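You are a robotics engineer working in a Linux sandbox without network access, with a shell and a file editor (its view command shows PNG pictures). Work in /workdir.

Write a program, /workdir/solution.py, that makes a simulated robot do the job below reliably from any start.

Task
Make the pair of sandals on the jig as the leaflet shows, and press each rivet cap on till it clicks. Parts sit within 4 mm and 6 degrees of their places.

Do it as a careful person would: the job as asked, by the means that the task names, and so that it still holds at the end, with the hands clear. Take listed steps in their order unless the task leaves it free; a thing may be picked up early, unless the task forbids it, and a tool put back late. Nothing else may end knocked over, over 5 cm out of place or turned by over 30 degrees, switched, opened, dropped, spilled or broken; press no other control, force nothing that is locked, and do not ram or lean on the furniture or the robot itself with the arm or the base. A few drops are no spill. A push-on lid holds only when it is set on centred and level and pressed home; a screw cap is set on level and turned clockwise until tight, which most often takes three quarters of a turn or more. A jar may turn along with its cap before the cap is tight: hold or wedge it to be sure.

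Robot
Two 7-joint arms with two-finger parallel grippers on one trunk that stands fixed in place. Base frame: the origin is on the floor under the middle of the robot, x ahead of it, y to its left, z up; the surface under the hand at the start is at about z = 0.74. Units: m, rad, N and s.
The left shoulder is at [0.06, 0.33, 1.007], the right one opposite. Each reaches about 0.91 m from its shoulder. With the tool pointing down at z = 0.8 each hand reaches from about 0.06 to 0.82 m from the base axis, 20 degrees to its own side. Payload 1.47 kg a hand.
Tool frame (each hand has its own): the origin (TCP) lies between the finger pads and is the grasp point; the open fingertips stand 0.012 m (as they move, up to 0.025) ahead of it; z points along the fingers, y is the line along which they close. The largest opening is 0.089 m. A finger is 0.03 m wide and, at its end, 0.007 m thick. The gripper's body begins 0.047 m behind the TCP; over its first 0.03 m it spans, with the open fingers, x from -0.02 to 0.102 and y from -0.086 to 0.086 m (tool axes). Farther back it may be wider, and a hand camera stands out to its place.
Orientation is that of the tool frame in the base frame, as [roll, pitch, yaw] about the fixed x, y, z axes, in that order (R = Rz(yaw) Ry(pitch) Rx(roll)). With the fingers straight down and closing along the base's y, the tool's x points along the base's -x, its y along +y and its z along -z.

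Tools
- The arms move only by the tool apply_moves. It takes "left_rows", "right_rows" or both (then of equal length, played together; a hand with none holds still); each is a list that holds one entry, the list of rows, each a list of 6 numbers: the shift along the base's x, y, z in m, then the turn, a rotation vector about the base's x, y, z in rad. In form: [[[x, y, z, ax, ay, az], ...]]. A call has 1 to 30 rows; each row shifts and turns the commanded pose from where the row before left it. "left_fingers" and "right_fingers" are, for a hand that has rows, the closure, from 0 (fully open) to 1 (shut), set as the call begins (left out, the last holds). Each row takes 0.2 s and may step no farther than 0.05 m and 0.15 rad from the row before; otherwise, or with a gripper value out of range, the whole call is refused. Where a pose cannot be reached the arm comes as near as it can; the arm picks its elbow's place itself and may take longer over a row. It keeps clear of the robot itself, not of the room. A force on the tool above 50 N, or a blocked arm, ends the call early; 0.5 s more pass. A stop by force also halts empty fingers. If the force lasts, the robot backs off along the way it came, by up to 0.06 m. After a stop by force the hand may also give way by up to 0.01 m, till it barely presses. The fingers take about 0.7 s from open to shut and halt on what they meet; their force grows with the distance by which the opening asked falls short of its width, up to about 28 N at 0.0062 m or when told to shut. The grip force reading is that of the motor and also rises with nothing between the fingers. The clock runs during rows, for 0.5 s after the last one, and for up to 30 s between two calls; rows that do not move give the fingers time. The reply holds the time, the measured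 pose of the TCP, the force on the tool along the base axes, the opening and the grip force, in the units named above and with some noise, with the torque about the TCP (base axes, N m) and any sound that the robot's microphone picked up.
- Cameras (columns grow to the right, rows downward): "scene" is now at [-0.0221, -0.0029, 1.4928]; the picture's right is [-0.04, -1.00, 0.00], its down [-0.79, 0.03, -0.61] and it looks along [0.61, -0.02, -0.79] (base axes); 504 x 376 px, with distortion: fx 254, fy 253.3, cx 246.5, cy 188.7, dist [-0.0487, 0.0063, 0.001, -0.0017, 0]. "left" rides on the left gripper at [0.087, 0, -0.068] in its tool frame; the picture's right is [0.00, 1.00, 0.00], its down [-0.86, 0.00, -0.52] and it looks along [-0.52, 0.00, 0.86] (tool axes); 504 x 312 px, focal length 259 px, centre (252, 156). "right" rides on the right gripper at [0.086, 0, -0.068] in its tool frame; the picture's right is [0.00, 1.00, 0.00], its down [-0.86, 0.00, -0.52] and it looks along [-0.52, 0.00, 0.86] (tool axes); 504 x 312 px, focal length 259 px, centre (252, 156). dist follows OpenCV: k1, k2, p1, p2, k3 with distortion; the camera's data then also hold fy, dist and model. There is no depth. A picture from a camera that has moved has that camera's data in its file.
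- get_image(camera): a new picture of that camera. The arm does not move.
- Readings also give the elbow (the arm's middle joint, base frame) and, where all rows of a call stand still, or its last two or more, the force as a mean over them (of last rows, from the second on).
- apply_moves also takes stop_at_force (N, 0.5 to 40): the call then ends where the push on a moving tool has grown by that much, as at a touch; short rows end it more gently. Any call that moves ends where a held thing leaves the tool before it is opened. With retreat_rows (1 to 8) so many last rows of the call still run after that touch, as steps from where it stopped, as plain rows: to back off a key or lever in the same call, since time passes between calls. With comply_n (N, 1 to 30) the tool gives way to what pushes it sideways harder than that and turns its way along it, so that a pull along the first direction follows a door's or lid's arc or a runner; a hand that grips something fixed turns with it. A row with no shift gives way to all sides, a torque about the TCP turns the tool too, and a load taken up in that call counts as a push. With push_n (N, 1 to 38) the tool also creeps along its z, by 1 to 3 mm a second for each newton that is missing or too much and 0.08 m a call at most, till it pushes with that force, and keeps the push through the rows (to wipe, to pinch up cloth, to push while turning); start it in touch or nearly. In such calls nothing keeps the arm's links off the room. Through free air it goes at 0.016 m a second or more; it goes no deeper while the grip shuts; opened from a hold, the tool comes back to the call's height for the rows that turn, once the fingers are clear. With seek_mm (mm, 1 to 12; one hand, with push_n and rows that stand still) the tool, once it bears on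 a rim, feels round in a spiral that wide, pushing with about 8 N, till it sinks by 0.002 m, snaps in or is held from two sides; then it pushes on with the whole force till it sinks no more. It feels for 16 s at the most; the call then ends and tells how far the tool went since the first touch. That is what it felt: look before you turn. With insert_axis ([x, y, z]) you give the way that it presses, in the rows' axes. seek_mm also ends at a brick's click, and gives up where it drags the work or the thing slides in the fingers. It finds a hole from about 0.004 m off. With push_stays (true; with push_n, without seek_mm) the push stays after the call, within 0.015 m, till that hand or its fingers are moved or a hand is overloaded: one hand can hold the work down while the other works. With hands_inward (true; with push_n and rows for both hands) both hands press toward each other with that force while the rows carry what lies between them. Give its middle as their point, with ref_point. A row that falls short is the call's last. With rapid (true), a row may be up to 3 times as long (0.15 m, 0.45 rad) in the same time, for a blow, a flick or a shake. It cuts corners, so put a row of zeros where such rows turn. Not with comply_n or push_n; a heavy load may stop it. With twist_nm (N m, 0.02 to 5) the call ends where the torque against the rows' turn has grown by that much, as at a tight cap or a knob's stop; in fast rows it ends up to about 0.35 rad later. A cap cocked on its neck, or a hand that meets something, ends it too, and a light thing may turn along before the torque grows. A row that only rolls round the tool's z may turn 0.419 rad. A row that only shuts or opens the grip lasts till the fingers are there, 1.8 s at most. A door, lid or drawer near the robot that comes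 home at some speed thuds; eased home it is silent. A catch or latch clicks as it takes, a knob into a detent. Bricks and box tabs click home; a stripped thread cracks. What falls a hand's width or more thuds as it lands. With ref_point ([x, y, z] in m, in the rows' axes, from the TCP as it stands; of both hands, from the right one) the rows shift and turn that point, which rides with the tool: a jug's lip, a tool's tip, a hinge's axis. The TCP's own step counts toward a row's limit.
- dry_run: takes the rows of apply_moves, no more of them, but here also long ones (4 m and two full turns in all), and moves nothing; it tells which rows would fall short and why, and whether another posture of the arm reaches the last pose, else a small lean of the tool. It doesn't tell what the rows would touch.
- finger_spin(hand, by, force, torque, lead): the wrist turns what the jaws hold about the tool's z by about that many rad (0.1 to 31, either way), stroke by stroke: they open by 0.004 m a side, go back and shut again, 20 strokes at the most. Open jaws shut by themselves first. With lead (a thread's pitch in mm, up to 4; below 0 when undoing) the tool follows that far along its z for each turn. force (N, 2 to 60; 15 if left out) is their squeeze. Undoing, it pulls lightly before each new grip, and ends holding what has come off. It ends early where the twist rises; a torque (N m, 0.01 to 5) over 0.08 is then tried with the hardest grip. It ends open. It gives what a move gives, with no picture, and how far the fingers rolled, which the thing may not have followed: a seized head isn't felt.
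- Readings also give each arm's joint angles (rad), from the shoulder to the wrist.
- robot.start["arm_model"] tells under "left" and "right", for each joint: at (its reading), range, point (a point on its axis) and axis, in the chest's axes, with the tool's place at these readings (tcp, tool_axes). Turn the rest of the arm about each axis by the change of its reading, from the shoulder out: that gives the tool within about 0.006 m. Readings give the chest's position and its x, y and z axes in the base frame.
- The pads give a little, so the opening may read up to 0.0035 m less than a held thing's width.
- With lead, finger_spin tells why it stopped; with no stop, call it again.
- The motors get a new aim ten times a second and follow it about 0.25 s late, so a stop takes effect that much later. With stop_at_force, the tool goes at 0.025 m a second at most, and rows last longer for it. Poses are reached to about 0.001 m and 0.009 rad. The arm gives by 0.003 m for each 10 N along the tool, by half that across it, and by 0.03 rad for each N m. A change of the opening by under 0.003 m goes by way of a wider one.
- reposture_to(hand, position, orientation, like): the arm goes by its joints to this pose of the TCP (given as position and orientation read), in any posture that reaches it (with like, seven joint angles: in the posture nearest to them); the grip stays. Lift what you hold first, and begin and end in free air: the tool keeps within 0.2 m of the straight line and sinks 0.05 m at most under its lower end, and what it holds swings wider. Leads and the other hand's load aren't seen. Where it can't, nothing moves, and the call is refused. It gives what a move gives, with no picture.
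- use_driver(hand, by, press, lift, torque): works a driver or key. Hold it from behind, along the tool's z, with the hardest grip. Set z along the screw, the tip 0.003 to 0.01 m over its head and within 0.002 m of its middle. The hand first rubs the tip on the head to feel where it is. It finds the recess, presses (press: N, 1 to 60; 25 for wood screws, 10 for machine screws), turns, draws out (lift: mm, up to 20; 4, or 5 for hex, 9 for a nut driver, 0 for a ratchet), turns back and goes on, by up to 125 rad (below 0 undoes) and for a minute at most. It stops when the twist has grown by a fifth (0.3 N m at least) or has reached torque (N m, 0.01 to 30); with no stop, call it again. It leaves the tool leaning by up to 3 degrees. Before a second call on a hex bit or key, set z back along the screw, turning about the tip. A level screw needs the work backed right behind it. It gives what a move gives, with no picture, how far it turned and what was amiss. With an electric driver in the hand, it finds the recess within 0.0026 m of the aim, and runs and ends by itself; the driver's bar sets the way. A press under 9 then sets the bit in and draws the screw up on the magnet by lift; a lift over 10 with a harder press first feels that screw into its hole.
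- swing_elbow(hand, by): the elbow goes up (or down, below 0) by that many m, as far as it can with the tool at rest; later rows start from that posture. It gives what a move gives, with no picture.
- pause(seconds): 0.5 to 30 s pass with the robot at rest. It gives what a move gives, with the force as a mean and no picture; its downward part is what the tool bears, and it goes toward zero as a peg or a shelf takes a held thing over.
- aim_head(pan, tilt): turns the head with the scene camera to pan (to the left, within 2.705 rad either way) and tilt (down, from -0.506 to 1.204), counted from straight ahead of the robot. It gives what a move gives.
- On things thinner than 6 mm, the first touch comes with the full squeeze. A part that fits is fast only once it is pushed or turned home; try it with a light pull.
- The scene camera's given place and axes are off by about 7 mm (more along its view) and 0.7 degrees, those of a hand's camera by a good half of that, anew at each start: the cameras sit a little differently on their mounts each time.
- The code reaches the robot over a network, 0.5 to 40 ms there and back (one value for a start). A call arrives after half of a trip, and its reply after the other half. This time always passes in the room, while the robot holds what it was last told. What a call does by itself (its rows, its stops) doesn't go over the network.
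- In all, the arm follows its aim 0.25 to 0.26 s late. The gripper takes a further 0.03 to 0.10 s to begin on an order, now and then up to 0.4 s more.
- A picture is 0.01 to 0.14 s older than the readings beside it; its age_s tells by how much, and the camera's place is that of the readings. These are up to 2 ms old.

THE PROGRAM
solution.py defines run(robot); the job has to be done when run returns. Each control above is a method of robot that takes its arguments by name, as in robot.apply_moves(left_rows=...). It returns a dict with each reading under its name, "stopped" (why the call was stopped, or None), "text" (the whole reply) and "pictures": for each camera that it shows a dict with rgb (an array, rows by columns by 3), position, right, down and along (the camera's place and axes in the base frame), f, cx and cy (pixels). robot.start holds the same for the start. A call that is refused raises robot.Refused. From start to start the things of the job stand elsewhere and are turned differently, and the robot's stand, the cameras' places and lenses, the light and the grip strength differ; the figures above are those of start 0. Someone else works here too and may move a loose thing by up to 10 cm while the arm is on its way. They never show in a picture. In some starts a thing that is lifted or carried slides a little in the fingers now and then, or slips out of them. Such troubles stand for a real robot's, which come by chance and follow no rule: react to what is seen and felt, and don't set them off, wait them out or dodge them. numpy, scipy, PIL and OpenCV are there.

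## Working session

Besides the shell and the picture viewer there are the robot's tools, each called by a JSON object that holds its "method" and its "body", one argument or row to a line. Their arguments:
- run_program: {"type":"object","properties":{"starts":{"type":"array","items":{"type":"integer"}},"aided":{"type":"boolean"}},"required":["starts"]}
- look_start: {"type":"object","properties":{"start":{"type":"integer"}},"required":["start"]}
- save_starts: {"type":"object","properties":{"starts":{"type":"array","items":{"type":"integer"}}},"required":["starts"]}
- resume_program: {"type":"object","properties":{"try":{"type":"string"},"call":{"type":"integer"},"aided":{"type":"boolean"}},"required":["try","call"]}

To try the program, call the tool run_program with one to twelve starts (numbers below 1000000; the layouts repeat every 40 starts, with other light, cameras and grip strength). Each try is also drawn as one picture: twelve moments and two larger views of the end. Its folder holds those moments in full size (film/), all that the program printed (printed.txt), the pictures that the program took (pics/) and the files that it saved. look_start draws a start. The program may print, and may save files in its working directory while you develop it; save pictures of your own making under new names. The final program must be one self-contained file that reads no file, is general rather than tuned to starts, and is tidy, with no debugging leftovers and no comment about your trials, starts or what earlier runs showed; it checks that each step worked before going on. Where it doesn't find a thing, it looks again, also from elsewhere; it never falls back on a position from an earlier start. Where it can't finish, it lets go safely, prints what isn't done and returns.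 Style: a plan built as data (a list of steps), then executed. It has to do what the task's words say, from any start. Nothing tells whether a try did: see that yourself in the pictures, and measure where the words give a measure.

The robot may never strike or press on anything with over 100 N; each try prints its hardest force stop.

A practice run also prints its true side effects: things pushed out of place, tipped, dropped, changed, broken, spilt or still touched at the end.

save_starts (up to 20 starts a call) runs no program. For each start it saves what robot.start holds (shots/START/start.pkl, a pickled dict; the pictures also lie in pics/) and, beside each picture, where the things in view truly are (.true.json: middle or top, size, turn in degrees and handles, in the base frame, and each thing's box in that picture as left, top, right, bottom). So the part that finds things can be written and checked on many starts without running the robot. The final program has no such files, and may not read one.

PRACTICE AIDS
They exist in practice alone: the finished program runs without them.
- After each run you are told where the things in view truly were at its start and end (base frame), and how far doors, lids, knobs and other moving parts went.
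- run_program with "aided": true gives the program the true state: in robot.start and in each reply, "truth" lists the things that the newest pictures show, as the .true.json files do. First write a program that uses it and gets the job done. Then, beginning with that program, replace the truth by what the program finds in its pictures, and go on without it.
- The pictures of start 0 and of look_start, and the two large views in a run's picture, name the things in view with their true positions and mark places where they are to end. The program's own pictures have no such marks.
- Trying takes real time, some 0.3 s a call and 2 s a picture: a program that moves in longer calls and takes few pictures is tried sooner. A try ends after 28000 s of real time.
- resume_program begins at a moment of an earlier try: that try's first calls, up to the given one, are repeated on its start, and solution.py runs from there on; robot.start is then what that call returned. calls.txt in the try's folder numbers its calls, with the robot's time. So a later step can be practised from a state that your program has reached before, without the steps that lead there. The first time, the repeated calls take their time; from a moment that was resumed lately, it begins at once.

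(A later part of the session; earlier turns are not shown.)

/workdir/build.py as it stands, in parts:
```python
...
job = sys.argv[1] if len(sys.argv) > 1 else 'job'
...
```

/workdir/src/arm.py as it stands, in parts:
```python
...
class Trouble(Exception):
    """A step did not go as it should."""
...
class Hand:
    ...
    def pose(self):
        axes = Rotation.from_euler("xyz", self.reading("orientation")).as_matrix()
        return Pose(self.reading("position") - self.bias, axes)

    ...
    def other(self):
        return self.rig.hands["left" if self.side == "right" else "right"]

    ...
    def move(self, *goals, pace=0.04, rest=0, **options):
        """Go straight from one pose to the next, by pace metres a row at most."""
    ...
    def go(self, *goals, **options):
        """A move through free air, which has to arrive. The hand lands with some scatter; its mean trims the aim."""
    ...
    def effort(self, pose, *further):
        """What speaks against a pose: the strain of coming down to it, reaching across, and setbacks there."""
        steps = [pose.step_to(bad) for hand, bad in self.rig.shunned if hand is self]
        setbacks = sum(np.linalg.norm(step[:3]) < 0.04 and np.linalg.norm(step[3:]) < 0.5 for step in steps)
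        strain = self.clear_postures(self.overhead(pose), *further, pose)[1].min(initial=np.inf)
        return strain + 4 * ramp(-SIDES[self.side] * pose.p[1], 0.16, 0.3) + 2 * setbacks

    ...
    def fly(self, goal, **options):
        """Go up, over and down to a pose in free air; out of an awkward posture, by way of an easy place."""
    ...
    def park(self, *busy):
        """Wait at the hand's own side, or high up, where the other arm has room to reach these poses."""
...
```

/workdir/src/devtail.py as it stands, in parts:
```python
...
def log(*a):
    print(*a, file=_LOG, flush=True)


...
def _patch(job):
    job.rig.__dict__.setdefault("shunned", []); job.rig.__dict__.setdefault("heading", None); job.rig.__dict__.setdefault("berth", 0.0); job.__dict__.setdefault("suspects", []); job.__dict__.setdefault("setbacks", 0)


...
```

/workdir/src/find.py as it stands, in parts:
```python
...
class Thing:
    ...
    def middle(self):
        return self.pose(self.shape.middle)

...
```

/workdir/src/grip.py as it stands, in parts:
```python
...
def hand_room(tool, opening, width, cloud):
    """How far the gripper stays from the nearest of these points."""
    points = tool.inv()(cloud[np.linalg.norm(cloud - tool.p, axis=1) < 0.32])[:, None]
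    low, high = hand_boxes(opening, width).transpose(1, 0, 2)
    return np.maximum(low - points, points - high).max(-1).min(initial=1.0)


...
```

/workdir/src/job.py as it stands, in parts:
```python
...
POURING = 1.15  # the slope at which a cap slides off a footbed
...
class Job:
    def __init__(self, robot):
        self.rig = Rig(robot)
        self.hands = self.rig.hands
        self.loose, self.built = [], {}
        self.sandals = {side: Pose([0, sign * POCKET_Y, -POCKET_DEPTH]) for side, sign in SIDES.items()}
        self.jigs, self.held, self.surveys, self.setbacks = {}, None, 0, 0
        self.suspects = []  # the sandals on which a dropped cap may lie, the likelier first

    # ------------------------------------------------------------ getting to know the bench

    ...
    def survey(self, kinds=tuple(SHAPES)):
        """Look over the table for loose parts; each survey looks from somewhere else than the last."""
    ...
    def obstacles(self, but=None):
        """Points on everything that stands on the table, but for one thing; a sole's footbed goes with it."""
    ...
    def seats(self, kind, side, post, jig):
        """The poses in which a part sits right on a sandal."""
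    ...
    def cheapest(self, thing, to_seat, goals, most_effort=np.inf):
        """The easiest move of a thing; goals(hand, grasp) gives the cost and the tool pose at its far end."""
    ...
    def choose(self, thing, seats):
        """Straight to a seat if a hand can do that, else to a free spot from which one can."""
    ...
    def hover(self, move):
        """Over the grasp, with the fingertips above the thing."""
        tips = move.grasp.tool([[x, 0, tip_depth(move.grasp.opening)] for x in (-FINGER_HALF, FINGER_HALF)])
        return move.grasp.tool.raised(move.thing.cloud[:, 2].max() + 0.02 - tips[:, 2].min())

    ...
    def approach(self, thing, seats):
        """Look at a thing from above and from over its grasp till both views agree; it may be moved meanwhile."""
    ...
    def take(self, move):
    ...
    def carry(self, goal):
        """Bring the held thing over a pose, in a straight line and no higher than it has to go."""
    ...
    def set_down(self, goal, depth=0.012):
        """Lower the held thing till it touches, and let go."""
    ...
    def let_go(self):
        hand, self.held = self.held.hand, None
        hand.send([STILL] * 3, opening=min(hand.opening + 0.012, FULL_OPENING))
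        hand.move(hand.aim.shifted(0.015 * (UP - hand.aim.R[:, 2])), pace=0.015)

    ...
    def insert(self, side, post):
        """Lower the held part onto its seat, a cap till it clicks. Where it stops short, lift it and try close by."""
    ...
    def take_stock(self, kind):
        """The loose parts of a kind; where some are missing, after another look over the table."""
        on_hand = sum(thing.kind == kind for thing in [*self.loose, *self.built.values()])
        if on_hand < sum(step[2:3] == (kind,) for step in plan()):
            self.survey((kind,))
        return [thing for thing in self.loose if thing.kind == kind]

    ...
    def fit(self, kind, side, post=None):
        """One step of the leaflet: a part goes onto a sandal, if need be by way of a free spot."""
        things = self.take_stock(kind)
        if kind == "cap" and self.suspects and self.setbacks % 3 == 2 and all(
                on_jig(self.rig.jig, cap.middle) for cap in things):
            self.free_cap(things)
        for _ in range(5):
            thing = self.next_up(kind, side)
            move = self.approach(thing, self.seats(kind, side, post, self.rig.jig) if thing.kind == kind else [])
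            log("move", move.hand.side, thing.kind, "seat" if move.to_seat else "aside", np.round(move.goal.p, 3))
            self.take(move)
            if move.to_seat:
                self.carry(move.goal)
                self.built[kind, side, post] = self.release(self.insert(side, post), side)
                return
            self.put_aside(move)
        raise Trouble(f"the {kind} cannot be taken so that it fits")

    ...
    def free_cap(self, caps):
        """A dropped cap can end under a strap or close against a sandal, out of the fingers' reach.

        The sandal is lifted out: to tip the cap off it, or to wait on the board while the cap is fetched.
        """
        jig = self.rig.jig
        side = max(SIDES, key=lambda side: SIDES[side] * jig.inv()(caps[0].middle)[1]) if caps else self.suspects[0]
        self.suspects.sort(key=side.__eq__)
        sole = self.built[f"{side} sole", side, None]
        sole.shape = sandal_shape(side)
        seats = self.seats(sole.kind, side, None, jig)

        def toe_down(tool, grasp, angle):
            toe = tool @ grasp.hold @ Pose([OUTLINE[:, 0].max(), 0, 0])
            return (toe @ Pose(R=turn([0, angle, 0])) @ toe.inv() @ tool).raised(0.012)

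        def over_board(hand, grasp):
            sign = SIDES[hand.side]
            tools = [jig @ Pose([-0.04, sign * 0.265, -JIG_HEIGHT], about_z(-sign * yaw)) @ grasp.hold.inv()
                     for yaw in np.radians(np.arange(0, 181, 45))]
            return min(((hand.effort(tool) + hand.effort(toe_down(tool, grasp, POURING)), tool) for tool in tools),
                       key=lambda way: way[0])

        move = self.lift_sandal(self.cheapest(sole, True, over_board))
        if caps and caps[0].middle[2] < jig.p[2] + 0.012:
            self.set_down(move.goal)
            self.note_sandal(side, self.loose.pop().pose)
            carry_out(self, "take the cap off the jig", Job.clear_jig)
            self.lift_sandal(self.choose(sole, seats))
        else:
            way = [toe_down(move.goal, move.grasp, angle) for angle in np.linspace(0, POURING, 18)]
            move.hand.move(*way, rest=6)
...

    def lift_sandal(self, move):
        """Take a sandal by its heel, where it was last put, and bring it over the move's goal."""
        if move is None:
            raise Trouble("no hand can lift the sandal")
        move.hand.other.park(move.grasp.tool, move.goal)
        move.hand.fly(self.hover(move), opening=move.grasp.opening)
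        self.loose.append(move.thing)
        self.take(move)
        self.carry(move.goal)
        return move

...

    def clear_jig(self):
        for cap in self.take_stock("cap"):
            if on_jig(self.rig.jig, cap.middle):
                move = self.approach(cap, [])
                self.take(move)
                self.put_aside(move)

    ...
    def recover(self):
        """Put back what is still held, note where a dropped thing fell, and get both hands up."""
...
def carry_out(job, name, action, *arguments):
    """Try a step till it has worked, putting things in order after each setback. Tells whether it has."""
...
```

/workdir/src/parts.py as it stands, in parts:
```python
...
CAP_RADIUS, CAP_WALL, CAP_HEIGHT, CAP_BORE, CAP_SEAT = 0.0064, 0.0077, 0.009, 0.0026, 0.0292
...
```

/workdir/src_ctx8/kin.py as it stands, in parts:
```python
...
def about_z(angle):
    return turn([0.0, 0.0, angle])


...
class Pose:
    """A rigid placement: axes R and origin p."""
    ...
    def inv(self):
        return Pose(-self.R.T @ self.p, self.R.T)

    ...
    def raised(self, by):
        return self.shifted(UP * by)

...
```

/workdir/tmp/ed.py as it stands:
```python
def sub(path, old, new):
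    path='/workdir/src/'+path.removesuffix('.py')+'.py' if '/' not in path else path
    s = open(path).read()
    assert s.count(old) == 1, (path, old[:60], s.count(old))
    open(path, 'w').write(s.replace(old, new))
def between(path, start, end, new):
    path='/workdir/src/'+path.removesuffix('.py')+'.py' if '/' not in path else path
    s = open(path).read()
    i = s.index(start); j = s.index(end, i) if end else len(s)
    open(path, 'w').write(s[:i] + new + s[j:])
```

```bash
cd /workdir && ./L 041 | head -50
```

```text
survey [('cap', 0.7, [0.603, 0.094, 0.79], 0)]
   held left sole 0.92 [ 1.1  1.4  0.3  9.3  6.  12.5] [65.3  1.4 28.5]
   held left sole 0.98 [ 0.2  0.2  0.5 -1.5 -3.9  3.4] [65.5  1.7 28.9]
   jig [ 0.2  0.1 -0.   0.  -0.   0.2] 0.88
   held left sole 0.95 [-0.1 -0.1  0.1  3.1 -2.6  0.6] [65.4  1.6 29. ]
   jig [ 0.  -0.3 -0.  -0.  -0.   0.1] 0.88
   inserted [0. 0.] [ 0.5  0.8 -0.4  2.2 -5.2 -3.3]
survey [('cap', 0.68, [0.526, 0.189, 0.755], 0)]
== cap 4 of the right sandal (step 19, call 699, cpu 9)
      bore [ 0.33  0.94 -0.01] [array([], dtype=float64), array([], dtype=float64)]
   seen cap 0.84 [0.5265 0.1884 0.7553] tilt 90  None
      bore [ 0.3   0.95 -0.01] [array([], dtype=float64), array([0.33])]
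   seen cap 0.86 [0.5266 0.1885 0.7553] tilt 89 confirmed [0.98, 0.99]
move left cap aside [0.551 0.268 0.776]
   held cap 0.99 [-0.   0.   1.4  0.  -1.5  0. ] [-11.5   0.   20.6]
   held cap 1.0 [-0.2  0.   0.   0.  -0.1 -0. ] [-11.7   0.1  20.6]
      bore [-0.05  1.   -0.01] [array([], dtype=float64), array([], dtype=float64)]
   seen cap 0.88 [0.5515 0.258  0.7553] tilt 90  None
      bore [-0.06  1.   -0.01] [array([], dtype=float64), array([0.19])]
   seen cap 0.88 [0.5515 0.2582 0.7553] tilt 89 confirmed [0.98, 0.99]
      bore [-0.06  1.   -0.01] [array([-0.09]), array([], dtype=float64)]
   seen cap 0.87 [0.5517 0.2582 0.7553] tilt 89 confirmed [0.97, 0.99]
move left cap aside [0.558 0.269 0.772]
   held cap 1.0 [-0.3  0.  -0.3 -0.  -2.6  0. ] [-11.4   0.   19.9]
   held cap 1.0 [-0.3 -0.   0.3 -0.  -3.5  0. ] [-11.7   0.   20.1]
      bore [ 0.01 -0.    1.  ] [array([], dtype=float64), array([-0.39])]
   seen cap 0.91 [0.5513 0.2565 0.7528] tilt 0  None
      bore [ 0.01 -0.01  1.  ] [array([], dtype=float64), array([-0.38, -0.16])]
   seen cap 0.9 [0.5515 0.2568 0.7528] tilt 0 confirmed [0.99, 1.0]
move left cap seat [ 0.56  -0.053  0.819]
   held cap 1.0 [-0.2  0.   0.1 -0.   2.8  0. ] [-8.6  0.  24.9]
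   held cap 0.83 [-0.1  0.   0.5 -0.   3.2  0. ] [-8.7  0.  25.3]
   jig [ 0.3 -0.5  0.  -0.  -0.  -0.3] 1.0
   held cap 0.9 [ 0.1 -0.  -0.3 -0.  -2.3 -0. ] [-8.6 -0.  25. ]
   jig [ 0.5 -0.2 -0.   0.  -0.  -0.1] 1.0
   inserted [-0.9  0. ] [ 0.6  0.6  1.1  5.1 -2.1 -3.6]
   pressed -0.3 ['snap']
== take the hands away (step 20, call 766, cpu 35)
END [] 1099.8 cpu 35
```

```bash
cd /workdir && cat > tmp/e.py <<'E'
from ed import *
sub('job','''        self.suspects = []  # the sandals on which a dropped cap may lie, the likelier first
''','''        self.suspects = []  # the sandals on which a dropped cap may lie, the likelier first
        self.lifted = None  # the sandal that is out of its pocket to free such a cap
''')
sub('job','''        things = self.take_stock(kind)
        if kind == "cap" and self.suspects''','''        if self.lifted:
            self.reseat()
        things = self.take_stock(kind)
        if kind == "cap" and self.suspects''')
sub('job','''        seats = self.seats(sole.kind, side, None, jig)

        def toe_down''','''
        def toe_down''')
between('job','''        move = self.lift_sandal(self.cheapest(sole, True, over_board))''','''    def lift_sandal(''','''        move = self.lift_sandal(self.cheapest(sole, True, over_board), side)
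        if caps and caps[0].middle[2] < jig.p[2] + 0.012:
            self.set_down(move.goal)
            self.note_sandal(self.loose[-1].pose)
            carry_out(self, "take the cap off the jig", Job.clear_jig)
        else:
            way = [toe_down(move.goal, move.grasp, angle) for angle in np.linspace(0, POURING, 18)]
            move.hand.move(*way, rest=6)
            move.hand.go(*way[::-2], way[0].raised(0.03))
            self.carry(move.grasp.tool)
        self.reseat()
        self.survey(("cap",))

''')
between('job','''    def lift_sandal(''','''    def clear_jig(''','''    def lift_sandal(self, move, side):
        """Take a sandal by its heel, where it was last put, and bring it over the move's goal."""
        if move is None:
            raise Trouble("no hand can lift the sandal")
        move.hand.other.park(move.grasp.tool, move.goal)
        move.hand.fly(self.hover(move), opening=move.grasp.opening)
        self.loose.append(move.thing)
        self.lifted = side
        self.take(move)
        self.carry(move.goal)
        return move

    def reseat(self):
        """Put the lifted sandal back into its pocket."""
        side = self.lifted
        if not self.held:
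            sole = self.built[f"{side} sole", side, None]
            self.note_sandal([thing for thing in [sole, *self.loose] if thing.kind == sole.kind][-1].pose)
            self.lift_sandal(self.choose(sole, self.seats(sole.kind, side, None, self.rig.jig)), side)
        self.note_sandal(self.insert(side, None))
        self.let_go()
        self.lifted = None

    def note_sandal(self, pose):
        """The lifted sandal's sole now has this pose, and all that is built on it has moved with it."""
        sole = self.built[f"{self.lifted} sole", self.lifted, None]
        by = pose @ sole.pose.inv()
        for (_, side, _), part in self.built.items():
            part.pose = by @ part.pose if side == self.lifted else part.pose
        self.loose = [thing for thing in self.loose if thing.kind != sole.kind]

''')
sub('devtail','''job.__dict__.setdefault("setbacks", 0)''','''job.__dict__.setdefault("setbacks", 0); job.__dict__.setdefault("lifted", None)''')
E
python3 tmp/e.py
cat > tmp/pre.txt <<'E'
job.suspects=['right','left']; job.setbacks=0
job.survey(('cap',))
cap=[c for c in job.loose if c.kind=='cap'][0]
mv=job.approach(cap,job.seats('cap','right',3,job.rig.jig)); job.take(mv)
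goal=Pose(job.rig.jig([-0.008,-0.027,CAP_WALL/2]),(mv.grasp.tool@job.held.pose).R)@job.held.pose.inv()
goal=min((Pose(job.rig.jig([0.0,-0.03,CAP_WALL/2]),about_z(y))@job.held.pose.inv() for y in np.arange(0,6.28,0.3927)) if 0 else [Pose(job.rig.jig([0.0,-0.028,CAP_WALL/2]),about_z(y))@job.held.pose.inv() for y in np.arange(0,6.28,0.3927)], key=lambda t,job=job,mv=mv:-hand_room(t,0.025,0.0128,job.obstacles())+0.001*min(mv.hand.effort(t),50))
job.carry(goal); job.set_down(goal)
job.survey(('cap',))
try:
    job.free_cap([c for c in job.loose if c.kind=='cap'])
except Trouble as e:
    log("TROUBLE in rescue", e); job.recover()
E
cat > tmp/pre.txt <<'E'
def _stage(job):
    job.suspects=['right','left']; job.setbacks=0
    job.survey(('cap',))
    cap=[c for c in job.loose if c.kind=='cap'][0]
    mv=job.approach(cap,job.seats('cap','right',3,job.rig.jig)); job.take(mv)
    goal=min([Pose(job.rig.jig([0.0,-0.028,CAP_WALL/2]),about_z(y))@job.held.pose.inv() for y in np.arange(0,6.28,0.3927)], key=lambda t:-hand_room(t,0.025,0.0128,job.obstacles())+0.001*min(mv.hand.effort(t),50))
    job.carry(goal); job.set_down(goal)
    job.survey(('cap',))
    try:
        job.free_cap([c for c in job.loose if c.kind=='cap'])
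    except Trouble as e:
        log("TROUBLE in rescue", e); job.recover()
_stage(job)
E
python3 build.py grip,job dev run=034_start47 step=19 "pre=$(cat tmp/pre.txt)"
```

```text
resume 034_start47 call 634
2017 lines
```

{"method": "resume_program", "body": {
  "try": "034_start47",
  "call": 634
}}

```text
start 47: the program crashed; ended at 947 s after 36 calls; force stops 0; side effects: sandal cap left is still touched; sandal bed right is still touched; picture: runs/042_start47/film.png
truly, at the start (base frame, m): left-foot sandal sole middle [0.6, 0.26, 0.764], turned -90.0 degrees; left-foot cork footbed middle [0.572, 0.45, 0.754], turned -33.0 degrees; red toe strap middle [0.407, 0.359, 0.76], turned -179.0 degrees; brown instep strap middle [0.394, 0.456, 0.769], turned -30.0 degrees; right-foot sandal sole middle [0.6, -0.15, 0.764], turned -90.0 degrees; right-foot cork footbed middle [0.651, -0.327, 0.754], turned -176.0 degrees; red toe strap middle [0.385, -0.301, 0.76], turned 54.0 degrees; brown instep strap middle [0.391, -0.133, 0.769], turned -120.0 degrees; rivet cap middle [0.381, -0.026, 0.745], turned -85.0 degrees; rivet cap middle [0.439, -0.058, 0.754], turned -7.0 degrees; rivet cap middle [0.358, 0.241, 0.745], turned -155.0 degrees; rivet cap middle [0.365, 0.051, 0.745], turned 104.0 degrees; rivet cap middle [0.407, 0.172, 0.754], turned 66.0 degrees; rivet cap middle [0.538, -0.233, 0.754], turned -23.0 degrees; rivet cap middle [0.375, 0.291, 0.745], turned 118.0 degrees; rivet cap middle [0.405, 0.208, 0.754], turned 127.0 degrees
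truly, at the end (base frame, m): left-foot sandal sole middle [0.59, 0.117, 0.78], turned -90.0 degrees; left-foot cork footbed middle [0.589, 0.116, 0.782], turned -91.0 degrees; red toe strap middle [0.634, 0.116, 0.801], turned 89.0 degrees; brown instep strap middle [0.56, 0.118, 0.81], turned -90.0 degrees; right-foot sandal sole middle [0.591, -0.007, 0.78], turned -90.0 degrees; right-foot cork footbed middle [0.591, -0.008, 0.782], turned -90.0 degrees; red toe strap middle [0.634, -0.007, 0.801], turned 90.0 degrees; brown instep strap middle [0.561, -0.008, 0.81], turned -90.0 degrees; rivet cap middle [0.56, 0.031, 0.796], turned -158.0 degrees; rivet cap middle [0.634, -0.05, 0.795], turned -11.0 degrees; rivet cap middle [0.593, 0.027, 0.789], turned 132.0 degrees; rivet cap middle [0.559, 0.079, 0.795], turned 106.0 degrees; rivet cap middle [0.56, 0.155, 0.795], turned 154.0 degrees; rivet cap middle [0.634, 0.036, 0.795], turned -1.0 degrees; rivet cap middle [0.633, 0.074, 0.795], turned 34.0 degrees; sandal jig middle [0.59, 0.055, 0.759], turned -90.0 degrees
Traceback (most recent call last):
  File "solution.py", line 2009, in run
    exec(_PRE)
    ~~~~^^^^^^
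  File "<string>", line 13, in <module>
  File "<string>", line 7, in _stage
  File "solution.py", line 1553, in set_down
    hand.go(goal.raised(0.008))
    ~~~~~~~^^^^^^^^^^^^^^^^^^^^
  File "solution.py", line 945, in go
    raise Trouble(f"the {self.side} hand did not arrive: {reply['stopped'] or 'out of reach'}")
<run_path>.Trouble: the right hand did not arrive: out of reach
```

```bash
cd /workdir && ./L 042 'bore' | head -70
```

```text
survey [('cap', 0.72, [0.603, 0.095, 0.789], 0)]
   seen cap 0.87 [0.603  0.0948 0.7889] tilt 0  None
   seen cap 0.85 [0.6029 0.0949 0.7907] tilt 0 confirmed [1.0, 0.85]
   held cap 1.0 [-0.2 -0.1 -0.8  0.   0.4 -0. ] [-7.3 -0.1 23.5]
```

```bash
cd /workdir && sed -i 's/-0.028/-0.01/' tmp/pre.txt && python3 build.py grip,job dev run=034_start47 step=19 "pre=$(cat tmp/pre.txt)"
```

```text
resume 034_start47 call 634
2017 lines
```

{"method": "resume_program", "body": {
  "try": "034_start47",
  "call": 634
}}

```text
start 47: the program ran to its end; ended at 1136 s after 174 calls; force stops 0; side effects: none; picture: runs/043_start47/film.png
truly, at the start (base frame, m): left-foot sandal sole middle [0.6, 0.26, 0.764], turned -90.0 degrees; left-foot cork footbed middle [0.572, 0.45, 0.754], turned -33.0 degrees; red toe strap middle [0.407, 0.359, 0.76], turned -179.0 degrees; brown instep strap middle [0.394, 0.456, 0.769], turned -30.0 degrees; right-foot sandal sole middle [0.6, -0.15, 0.764], turned -90.0 degrees; right-foot cork footbed middle [0.651, -0.327, 0.754], turned -176.0 degrees; red toe strap middle [0.385, -0.301, 0.76], turned 54.0 degrees; brown instep strap middle [0.391, -0.133, 0.769], turned -120.0 degrees; rivet cap middle [0.381, -0.026, 0.745], turned -85.0 degrees; rivet cap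 middle [0.439, -0.058, 0.754], turned -7.0 degrees; rivet cap middle [0.358, 0.241, 0.745], turned -155.0 degrees; rivet cap middle [0.365, 0.051, 0.745], turned 104.0 degrees; rivet cap middle [0.407, 0.172, 0.754], turned 66.0 degrees; rivet cap middle [0.538, -0.233, 0.754], turned -23.0 degrees; rivet cap middle [0.375, 0.291, 0.745], turned 118.0 degrees; rivet cap middle [0.405, 0.208, 0.754], turned 127.0 degrees
truly, at the end (base frame, m): left-foot sandal sole middle [0.59, 0.117, 0.78], turned -90.0 degrees; left-foot cork footbed middle [0.589, 0.116, 0.782], turned -91.0 degrees; red toe strap middle [0.634, 0.116, 0.801], turned 90.0 degrees; brown instep strap middle [0.56, 0.118, 0.81], turned -90.0 degrees; right-foot sandal sole middle [0.591, -0.007, 0.78], turned -90.0 degrees; right-foot cork footbed middle [0.59, -0.007, 0.782], turned -90.0 degrees; red toe strap middle [0.634, -0.008, 0.801], turned 90.0 degrees; brown instep strap middle [0.56, -0.007, 0.81], turned -90.0 degrees; rivet cap middle [0.56, 0.031, 0.796], turned -159.0 degrees; rivet cap middle [0.559, 0.079, 0.795], turned 106.0 degrees; rivet cap middle [0.56, 0.155, 0.795], turned 154.0 degrees
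Both sandals are made.
```

```bash
cd /workdir && ./L 043 'bore' | head -70
```

```text
survey [('cap', 0.71, [0.602, 0.095, 0.791], 0)]
   seen cap 0.86 [0.6028 0.0951 0.7909] tilt 0  None
   seen cap 0.86 [0.6027 0.0952 0.791 ] tilt 0 confirmed [0.99, 0.95]
   held cap 1.0 [-0.3 -0.1 -1.   0.   1.1 -0. ] [-8.1 -0.1 23.2]
survey [('cap', 0.69, [0.592, 0.046, 0.773], 0)]
   held right sole 0.63 [-0.1 -0.8  0.2 -5.5 -6.8 -3.5] [63.2 -0.8 28. ]
== take the cap off the jig (step 21, call 707, cpu 12)
   seen cap 0.83 [0.5915 0.0446 0.7728] tilt 0  None
   seen cap 0.8 [0.5919 0.0445 0.7728] tilt 0 confirmed [0.94, 0.95]
   held cap 1.0 [-0.2 -0.   0.1 -0.   2.6  0. ] [-8.9 -0.  24.8]
   held cap 1.0 [-0.1 -0.   0.1  0.   2.  -0. ] [-9.  -0.  24.9]
   held right sole 0.68 [ -0.4  -0.9   0.2   6.2 -25.4   1.2] [62.6 -0.9 27.7]
   held right sole 0.61 [ 0.8 -0.2 -0.1  0.8 22.2 -1.2] [63.4 -1.1 27.6]
   jig [ 0.  -0.2 -0.  -0.  -0.   0.3] 0.76
   held right sole 0.6 [ 0.1 -0.  -0.   2.6  4.9  0.7] [63.5 -1.2 27.6]
   jig [ 0.1 -0.  -0.  -0.  -0.  -0.4] 0.97
   inserted [0. 0.] [-0.9 -1.   4.6  0.7 -2.3 -2.8]
   held right sole 0.6 [ 0.1 -0.1  0.2  0.1 -1.8 -1.1] [63.6 -1.2 27.8]
   jig [ 0.3 -0.5  0.  -0.  -0.  -0.2] 1.0
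   inserted [0. 0.] [ 0.2 -0.2  3.5  0.8 -0.5 -1.9]
   held right sole 0.6 [ -0.   -0.2   1.   -4.4 -14.9  -4.3] [63.6 -1.4 28.9]
   jig [ 0.3 -0.6  0.  -0.   0.   0.4] 1.0
   inserted [-1.3  0. ] [-0.5 -0.4  3.9 -0.7  4.5  9.7]
   held right sole 0.61 [ 1.2 -0.   0.4 -6.4 11.7 -9.1] [64.7 -1.4 29.3]
   jig [ 0.6 -0.6  0.  -0.  -0.  -0.1] 0.99
   inserted [1.3 0. ] [ 1.3 -0.  -0.7 -2.2 -4.1 -7.7]
survey [('cap', 0.71, [0.589, -0.144, 0.755], 0)]
== cap 4 of the right sandal (step 19, call 783, cpu 22)
   seen cap 0.95 [ 0.5896 -0.1434  0.7528] tilt 0  None
   seen cap 0.88 [ 0.5896 -0.1431  0.7528] tilt 0 confirmed [0.98, 0.97]
move right cap seat [ 0.56  -0.053  0.819]
   held cap 1.0 [-0.4 -0.  -1.  -0.   2.9  0. ] [-7.8 -0.  22.6]
   held cap 0.97 [ 0.1 -0.   0.   0.  -1.3  0. ] [-7.6 -0.  22.7]
   jig [ 0.   0.  -0.   0.   0.   0.3] 0.99
   held cap 1.0 [ 0.1 -0.  -0.2 -0.  -2.  -0. ] [-7.6 -0.1 22.5]
   jig [ 0.1  0.3  0.  -0.  -0.   0.1] 1.0
   inserted [-0.9  0. ] [-0.3  1.5  0.9  2.   3.3 -0.4]
   pressed -0.7 ['snap']
== take the hands away (step 20, call 805, cpu 27)
END [] 1135.8 cpu 27
```

```bash
cd /workdir && cat src/kin.py src/arm.py
```

```text
import cv2
import numpy as np
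from scipy.spatial.transform import Rotation

UP = np.array([0.0, 0.0, 1.0])
DOWN = np.diag([-1.0, 1.0, -1.0])


def turn(vector):
    return cv2.Rodrigues(np.array(vector, float))[0]


def turn_of(matrix):
    return Rotation.from_matrix(matrix).as_rotvec()


def about_z(angle):
    return turn([0.0, 0.0, angle])


def attitude(yaw, lean=0.0):
    """Tool axes: fingers down, turned by yaw; lean > 0 brings the camera's side up."""
    return about_z(yaw) @ turn([0.0, lean, 0.0]) @ DOWN


def wrap(angle):
    return (angle + np.pi) % (2 * np.pi) - np.pi


def unit(vector):
    return vector / np.maximum(np.linalg.norm(vector, axis=-1, keepdims=True), 1e-12)


class Pose:
    """A rigid placement: axes R and origin p."""

    def __init__(self, p=(0.0, 0.0, 0.0), R=np.eye(3)):
        self.p, self.R = np.array(p, float), np.array(R, float)

    def __matmul__(self, other):
        return Pose(self.R @ other.p + self.p, self.R @ other.R)

    def __call__(self, points):
        return np.asarray(points) @ self.R.T + self.p

    def inv(self):
        return Pose(-self.R.T @ self.p, self.R.T)

    def shifted(self, by):
        return Pose(self.p + by, self.R)

    def raised(self, by):
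        return self.shifted(UP * by)

    def nudged(self, step):
        """Shifted by step[:3] and turned about its own origin by step[3:], in the outer axes."""
        return Pose(self.p + step[:3], turn(step[3:]) @ self.R)

    def step_to(self, other):
        return np.r_[other.p - self.p, turn_of(other.R @ self.R.T)]

    @property
    def yaw(self):
        return np.arctan2(self.R[1, 0], self.R[0, 0])

    @property
    def tilt(self):
        return np.arccos(np.clip(self.R[2, 2], -1, 1))


class Chain:
    """Kinematics of one arm, to choose postures that keep its links off the furniture."""

    SWIVELS = np.linspace(-1.6, 1.6, 17)
    HAND_BALLS = np.array([[0, 0, -0.09, 0.045], [0, 0, -0.15, 0.05], [0.085, 0, -0.07, 0.025],
                           [0, 0.055, -0.06, 0.03], [0, -0.055, -0.06, 0.03], [0, 0, -0.005, 0.02]])

    def __init__(self, model, chest):
        self.at = np.array(model["at"])
        self.low, self.high = np.array(model["range"]).T
        self.points = np.array(model["point"]) + chest
        self.axes = unit(np.array(model["axis"]))
        self.tool = Pose(np.array(model["tcp"]) + chest, turn(turn_of(np.array(model["tool_axes"]).T)))
        self.cross = np.array([np.cross(np.eye(3), axis) for axis in self.axes])

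    def forward(self, q):
        """Joint points, joint axes, tool origin and tool axes for each row of joint angles."""
        R, p = np.tile(np.eye(3), (len(q), 1, 1)), np.zeros((len(q), 3))
        points, axes = [], []
        for i, K in enumerate(self.cross):
            points.append(R @ self.points[i] + p)
            axes.append(R @ self.axes[i])
            a = (q[:, i] - self.at[i])[:, None, None]
            R = R @ (np.eye(3) + np.sin(a) * K + (1 - np.cos(a)) * K @ K)
            p = points[-1] - R @ self.points[i]
        return np.stack(points, 1), np.stack(axes, 1), R @ self.tool.p + p, R @ self.tool.R

    def balls(self, q):
        """Centres and radii of balls that cover the links and the hand."""
        points, axes, p, R = self.forward(q)
        shoulder, elbow, wrist, head = points[:, 1], points[:, 3], points[:, 5], points[:, 6]
        bulge = -0.04 * axes[:, 5]  # the forearm meets the wrist from one side
        links = [(shoulder + elbow) / 2, elbow, (2 * elbow + wrist) / 3, (elbow + 2 * wrist) / 3,
                 (elbow + 4 * wrist) / 5 + bulge, wrist + bulge, wrist, head - 0.08 * R[:, :, 2]]
        hand = np.einsum("nij,kj->nki", R, self.HAND_BALLS[:, :3]) + p[:, None]
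        radii = np.r_[0.09, 0.09, 0.08, 0.07, 0.052, 0.057, 0.07, 0.06, self.HAND_BALLS[:, 3]]
        return np.concatenate([np.stack(links, 1), hand], 1), radii

    def postures(self, pose):
        """Elbow-up joint angles for a pose, one row for each swivel of the arm, and which rows reach it."""
        reach = pose.p - 0.25 * pose.R[:, 2] - self.points[0]
        q = np.tile([0.0, 0.3, 0.0, 1.6, 0.0, 1.2, 0.0], (len(self.SWIVELS), 1))
        q[:, 2] = self.SWIVELS
        q[:, 0] = np.arctan2(reach[1], reach[0]) * self.axes[0, 2] - 0.8 * self.SWIVELS
        _, axes, _, R = self.forward(q)
        q[:, 6] = np.arctan2(np.einsum("ni,ni->n", np.cross(R[:, :, 1], pose.R[:, 1]), axes[:, 6]),
                             R[:, :, 1] @ pose.R[:, 1])
        free = [0, 1, 3, 4, 5, 6]
        for _ in range(30):
            points, axes, p, R = self.forward(q)
            error = np.c_[pose.p - p, 0.3 * turn_of(pose.R @ R.transpose(0, 2, 1))]
            miss = np.linalg.norm(error, axis=1)
            if miss.max() < 2e-4:
                break
            J = np.concatenate([np.cross(axes, p[:, None] - points), 0.3 * axes], 2)[:, free]
            step = np.linalg.solve(J @ J.transpose(0, 2, 1) + 2e-5 * np.eye(6), J @ error[:, :, None])[:, :, 0]
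            q[:, free] += step * np.minimum(1, 0.4 / np.abs(step).max(1, keepdims=True))
            q[:, 3] = np.maximum(q[:, 3], 0.45)
        q[:, [4, 6]] = wrap(q[:, [4, 6]])
        return q, (miss < 5e-4) & (q > self.low + 0.06).all(1) & (q < self.high - 0.06).all(1)

    def strain(self, q):
        """How far each posture is from an easy one."""
        spare = np.minimum(q - self.low, self.high - q)
        spare[:, 3] = np.minimum(spare[:, 3], q[:, 3] - 0.4)
        return 0.5 * q[:, 2] ** 2 + 0.1 * q[:, 4] ** 2 + 12 * (np.maximum(0, 0.45 - spare) ** 2).sum(1)
from find import *
from itertools import islice, permutations, product

# ---------------------------------------------------------------- the robot

FULL_OPENING = 0.089
TRAVEL_HEIGHT = 0.115
SHOULDER_RADIUS = 0.11
STILL = [0.0] * 6


class Trouble(Exception):
    """A step did not go as it should."""


class Rig:
    """The robot with its latest readings, and the room around the jig that its arms keep to."""

    def __init__(self, robot):
        self.robot, self.readings, self.jig, self.sounds = robot, robot.start, None, []
        self.hands = {side: Hand(self, side) for side in SIDES}
        self.heading, self.shunned = None, []  # where a hand was last sent, and where that went wrong
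        self.berth = 0.0  # more room for the rack, once an arm has touched something

    def call(self, control, **arguments):
        try:
            self.readings = getattr(self.robot, control)(**arguments)
        except self.robot.Refused as refusal:
            raise Trouble(f"{control} was refused: {refusal}")
        self.sounds += [str(self.readings["heard"])] if "heard" in self.readings else []
        if "blocked" in (self.readings["stopped"] or ""):
            self.berth = min(self.berth + 0.012, 0.036)
        return self.readings

    def clicked(self):
        return any("snap" in sound or "click" in sound for sound in self.sounds)

    def picture(self, camera):
        return View(self.robot.get_image(camera=camera)["pictures"][camera])

    def room_left(self, centres, radii):
        """How far balls stay from the table, from the rack beside it and from the leaflet behind the jig."""
        x, y, z = np.moveaxis(self.jig.inv()(centres), -1, 0)
        table = np.where(x > TABLE_FRONT, z + JIG_HEIGHT, np.hypot(x - TABLE_FRONT, np.maximum(z + JIG_HEIGHT, 0)))
        leaflet = np.max([0.6 * (z + JIG_HEIGHT) - 0.8 * (x - BOARD_X[1]), np.abs(y) - 0.26, z - 0.24], 0)
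        rack = np.maximum(x - RACK_END, y - RACK_SIDE) - self.berth
        return (np.min([table, rack, leaflet], 0) - radii).min(-1)


class Hand:
    """One arm with its gripper and its camera."""

    def __init__(self, rig, side):
        self.rig, self.side = rig, side
        self.chain = Chain(rig.readings["arm_model"][side], np.array(rig.readings["chest position"]))
        self.mount, self.gains, self.bias = np.zeros(7), np.ones(3), np.zeros(3)
        self.aim, self.arrivals = self.pose, 0

    def reading(self, name):
        return np.array(self.rig.readings[f"{self.side}_{name}"])

    @property
    def pose(self):
        axes = Rotation.from_euler("xyz", self.reading("orientation")).as_matrix()
        return Pose(self.reading("position") - self.bias, axes)

    @property
    def opening(self):
        return float(self.reading("width"))

    @property
    def joints(self):
        return self.reading("joint angles")

    @property
    def other(self):
        return self.rig.hands["left" if self.side == "right" else "right"]

    def look(self):
        """A picture; it also tells by how much the position readings differ from the camera's."""
        view = self.rig.picture(self.side).correct(self.mount).balance(self.gains)
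        view.tool = view.given @ CAMERA.inv()
        self.bias += 0.6 * np.clip(self.pose.p - view.tool.p, -0.001, 0.001)
        return view.hide_fingers(view.tool, self.opening)

    def send(self, rows, opening=None, **options):
        if opening is not None:
            options[f"{self.side}_fingers"] = float(np.clip(1 - opening / FULL_OPENING, 0, 1))
        for first in range(0, len(rows), 30):
            options[f"{self.side}_rows"] = [np.array(rows[first:first + 30]).tolist()]
            reply = self.rig.call("apply_moves", **options)
            if reply["stopped"]:
                break
        return reply

    def move(self, *goals, pace=0.04, rest=0, **options):
        """Go straight from one pose to the next, by pace metres a row at most."""
        rows, self.rig.heading = [], (self, goals[-1])
        for start, goal in zip((self.aim,) + goals, goals):
            step = start.step_to(goal)
            count = int(np.ceil(max(np.linalg.norm(step[:3]) / pace, np.linalg.norm(step[3:]) / 0.14) - 1e-6))
            rows += [step / max(count, 1)] * count
        reply = self.send((rows or [STILL]) + [STILL] * rest, **options)
        self.aim = goals[-1]
        if reply["stopped"] or any("out of reach" in key for key in reply):
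            self.aim, self.arrivals = self.pose, 0
        return reply

    def go(self, *goals, **options):
        """A move through free air, which has to arrive. The hand lands with some scatter; its mean trims the aim."""
        reply = self.move(*goals, rest=1, **options)
        miss = goals[-1].step_to(self.pose)
        if reply["stopped"] or np.linalg.norm(miss[:3]) > 0.008 or np.linalg.norm(miss[3:]) > 0.05:
            raise Trouble(f"the {self.side} hand did not arrive: {reply['stopped'] or 'out of reach'}")
        self.arrivals += 1
        self.aim = self.aim.nudged(np.r_[miss[:3] / min(self.arrivals, 5), miss[3:] * (np.abs(miss[3:]) > 0.005)])

    def bear_down(self, push):
        """Push along the fingers with a steady force, giving way sideways, so that what is held centres itself."""
        self.send([STILL] * 6, push_n=push, comply_n=2)
        self.aim, self.arrivals = self.pose, 0

    def room(self, q):
        """How far each posture keeps the arm from the furniture, and wrist and hand from the two shoulders."""
        centres, radii = self.chain.balls(q)
        gaps = [self.rig.room_left(centres[:, :-1], radii[:-1])]
        for shoulder in (self.chain.points[1], self.other.chain.points[1]):
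            away = np.maximum(centres[:, 5:] - shoulder, [-np.inf, -np.inf, 0])
            gaps.append((np.linalg.norm(away, axis=-1) - radii[5:] - SHOULDER_RADIUS).min(1))
        return np.min(gaps, 0)

    def clear_postures(self, *poses):
        """The postures at the first pose whose swivel is clear of the furniture at all, with what speaks against each."""
        cost = np.zeros(len(self.chain.SWIVELS))
        for pose in poses[::-1]:
            q, reached = self.chain.postures(pose)
            room = self.room(q)
            here = self.chain.strain(q) + ramp(room, 0.04, 0) + 5 * ramp(room, 0.012, 0)
            cost = np.maximum(cost, np.where(reached & (room > 0), here, np.inf))
            if np.isinf(cost).all():
                break
        return q[np.isfinite(cost)], cost[np.isfinite(cost)]

    def effort(self, pose, *further):
        """What speaks against a pose: the strain of coming down to it, reaching across, and setbacks there."""
        steps = [pose.step_to(bad) for hand, bad in self.rig.shunned if hand is self]
        setbacks = sum(np.linalg.norm(step[:3]) < 0.04 and np.linalg.norm(step[3:]) < 0.5 for step in steps)
        strain = self.clear_postures(self.overhead(pose), *further, pose)[1].min(initial=np.inf)
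        return strain + 4 * ramp(-SIDES[self.side] * pose.p[1], 0.16, 0.3) + 2 * setbacks

    def look_from(self, poses):
        """A picture from the best of these poses, the earlier ones being preferred; none if all are out of reach."""
        costs = [self.effort(pose) + 1.5 * order for order, pose in enumerate(poses)]
        if np.isinf(min(costs)):
            return []
        self.fly(poses[int(np.argmin(costs))], opening=FULL_OPENING)
        return [self.look()]

    def apart(self, own, others):
        """For each of this arm's postures, how far it stays from the other arm in any of its postures."""
        (centres, radii), (balls, sizes) = self.chain.balls(own), self.other.chain.balls(others)
        gaps = np.linalg.norm(centres[:, :, None, None] - balls, axis=-1) - radii[:, None, None] - sizes
        return gaps.min((1, 2, 3))

    def way_is_clear(self, start, end, floor):
        way = np.linspace(start, end, 24)
        tips = self.chain.balls(way)[0][:, -1]
        return tips[:, 2].min() > min(floor, tips[0, 2] - 0.003) and all(
            gaps.min() > min(0, gaps[0] - 0.005) for gaps in (self.room(way), self.apart(way, self.other.joints[None])))

    def overhead(self, pose):
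        """The pose at travelling height, drawn in where the arm would be at full stretch."""
        above = pose.raised(max(0.0, self.rig.jig.p[2] + TRAVEL_HEIGHT - pose.p[2]))
        out = (above.p - 0.25 * above.R[:, 2] - self.chain.points[0]) * [1, 1, 0]
        return above.shifted(-unit(out) * np.clip(np.linalg.norm(out) - 0.69, 0, above.p[2] - pose.p[2]))

    def ways_over(self, pose):
        """Lists of poses with their postures that lead over a pose on a clear way, the best first."""
        goal, floor = self.overhead(pose), self.rig.jig.p[2] + TRAVEL_HEIGHT - 0.025
        q, cost = self.clear_postures(goal, pose)
        ends = q[np.argsort(cost + 0.08 * np.abs(q - self.joints).sum(1))][:6]
        yield from islice(([(goal, end)] for end in ends if self.way_is_clear(self.joints, end, floor)), 2)
        places = (self.pose.p + goal.p) / 2 + 0.07 * UP, self.rig.jig([-0.08, SIDES[self.side] * 0.25, 0.22])
        stops = [goal.shifted(0.1 * unit(self.rig.jig.p - goal.p) * [1, 1, 0])]
        for stop in stops + [Pose(place, attitude(yaw)) for place, yaw in product(places, (np.pi, np.pi / 2, -np.pi / 2))]:
            q, cost = self.clear_postures(stop)
            if len(q) and self.way_is_clear(self.joints, q[cost.argmin()], floor):
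                yield from islice(([(stop, q[cost.argmin()]), (goal, end)] for end in ends
                                   if self.way_is_clear(q[cost.argmin()], end, floor)), 1)

    def take_posture(self, pose, joints):
        reply = self.rig.call("reposture_to", hand=self.side, position=pose.p.tolist(), like=joints.tolist(),
                              orientation=Rotation.from_matrix(pose.R).as_euler("xyz").tolist())
        self.aim, self.arrivals = self.pose if reply["stopped"] else pose, 0
        if reply["stopped"]:
            raise Trouble(f"the {self.side} arm was stopped: {reply['stopped']}")

    def rise(self):
        if self.overhead(self.pose).p[2] > self.pose.p[2] + 0.005:
            self.move(self.overhead(self.pose))

    def swing_over(self, goal):
        """Bring the hand over a pose by its joints. Tells whether there was a way."""
        self.rig.heading = self, goal
        for way in self.ways_over(goal):
            try:
                for pose, joints in way:
                    self.take_posture(pose, joints)
                return True
            except Trouble:
                if self.rig.readings["stopped"]:
                    raise
        return False

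    def fly(self, goal, **options):
        """Go up, over and down to a pose in free air; out of an awkward posture, by way of an easy place."""
        self.rise()
        if not self.swing_over(goal):
            self.move(Pose([0.5, SIDES[self.side] * 0.2, self.rig.jig.p[2] + 0.22], self.aim.R))
            if not self.swing_over(goal):
                raise Trouble(f"the {self.side} hand finds no clear way")
        self.go(goal, **options)

    def reach(self, goal, **options):
        """Go to a pose in free air: straight if it is close by, else by way of the travelling height."""
        step = self.aim.step_to(goal)
        if np.linalg.norm(step[:3]) < 0.13 and np.linalg.norm(step[3:]) < 0.5:
            q, cost = self.clear_postures(goal)
            if len(q) and np.abs(q[cost < cost.min() + 1] - self.joints).max(1).min() < 0.8:
                between = Pose(np.r_[goal.p[:2], max(goal.p[2], self.aim.p[2])], goal.R)
                return self.go(Pose(np.r_[self.aim.p[:2], between.p[2]], self.aim.R), between, goal, **options)
        self.fly(goal, **options)

    def park(self, *busy):
        """Wait at the hand's own side, or high up, where the other arm has room to reach these poses."""
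        others = [self.other.joints[None]]
        for pose in busy:
            for ends in permutations((pose, self.other.overhead(pose))):
                q, cost = self.other.clear_postures(*ends)
                others.append(q[np.argsort(cost)[:4]])
        aside = self.rig.jig.p[1] + (0.6 if self.side == "left" else -0.37)
        places = [Pose([x, aside, self.rig.jig.p[2] + height], attitude(np.pi)) for x, height in ((0.3, 0.24), (0.66, 0.3))]
        places.append(Pose([0.5, SIDES[self.side] * 0.32, 1.5], attitude(np.pi, 1.3)))
        ways = []
        for order, place in enumerate(places):
            there = np.linalg.norm(self.pose.p - place.p) < 0.02
            q, cost = self.clear_postures(place)
            if len(q):
                gap = self.apart(self.joints[None] if there else q[[cost.argmin()]], np.concatenate(others))[0]
                ways.append((max(0.08 - gap, 0) + (-0.01 if there else 0.001 * order), there, place))
        _, there, place = min(ways, key=lambda way: way[0])
        if not there:
            self.fly(place)


def viewpoint(target, distance, yaw, lean):
    """The tool pose from which a hand's camera has a point in the middle of its picture."""
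    R = attitude(yaw, lean)
    return Pose(target - R @ CAMERA([0, 0, distance]), R)
```

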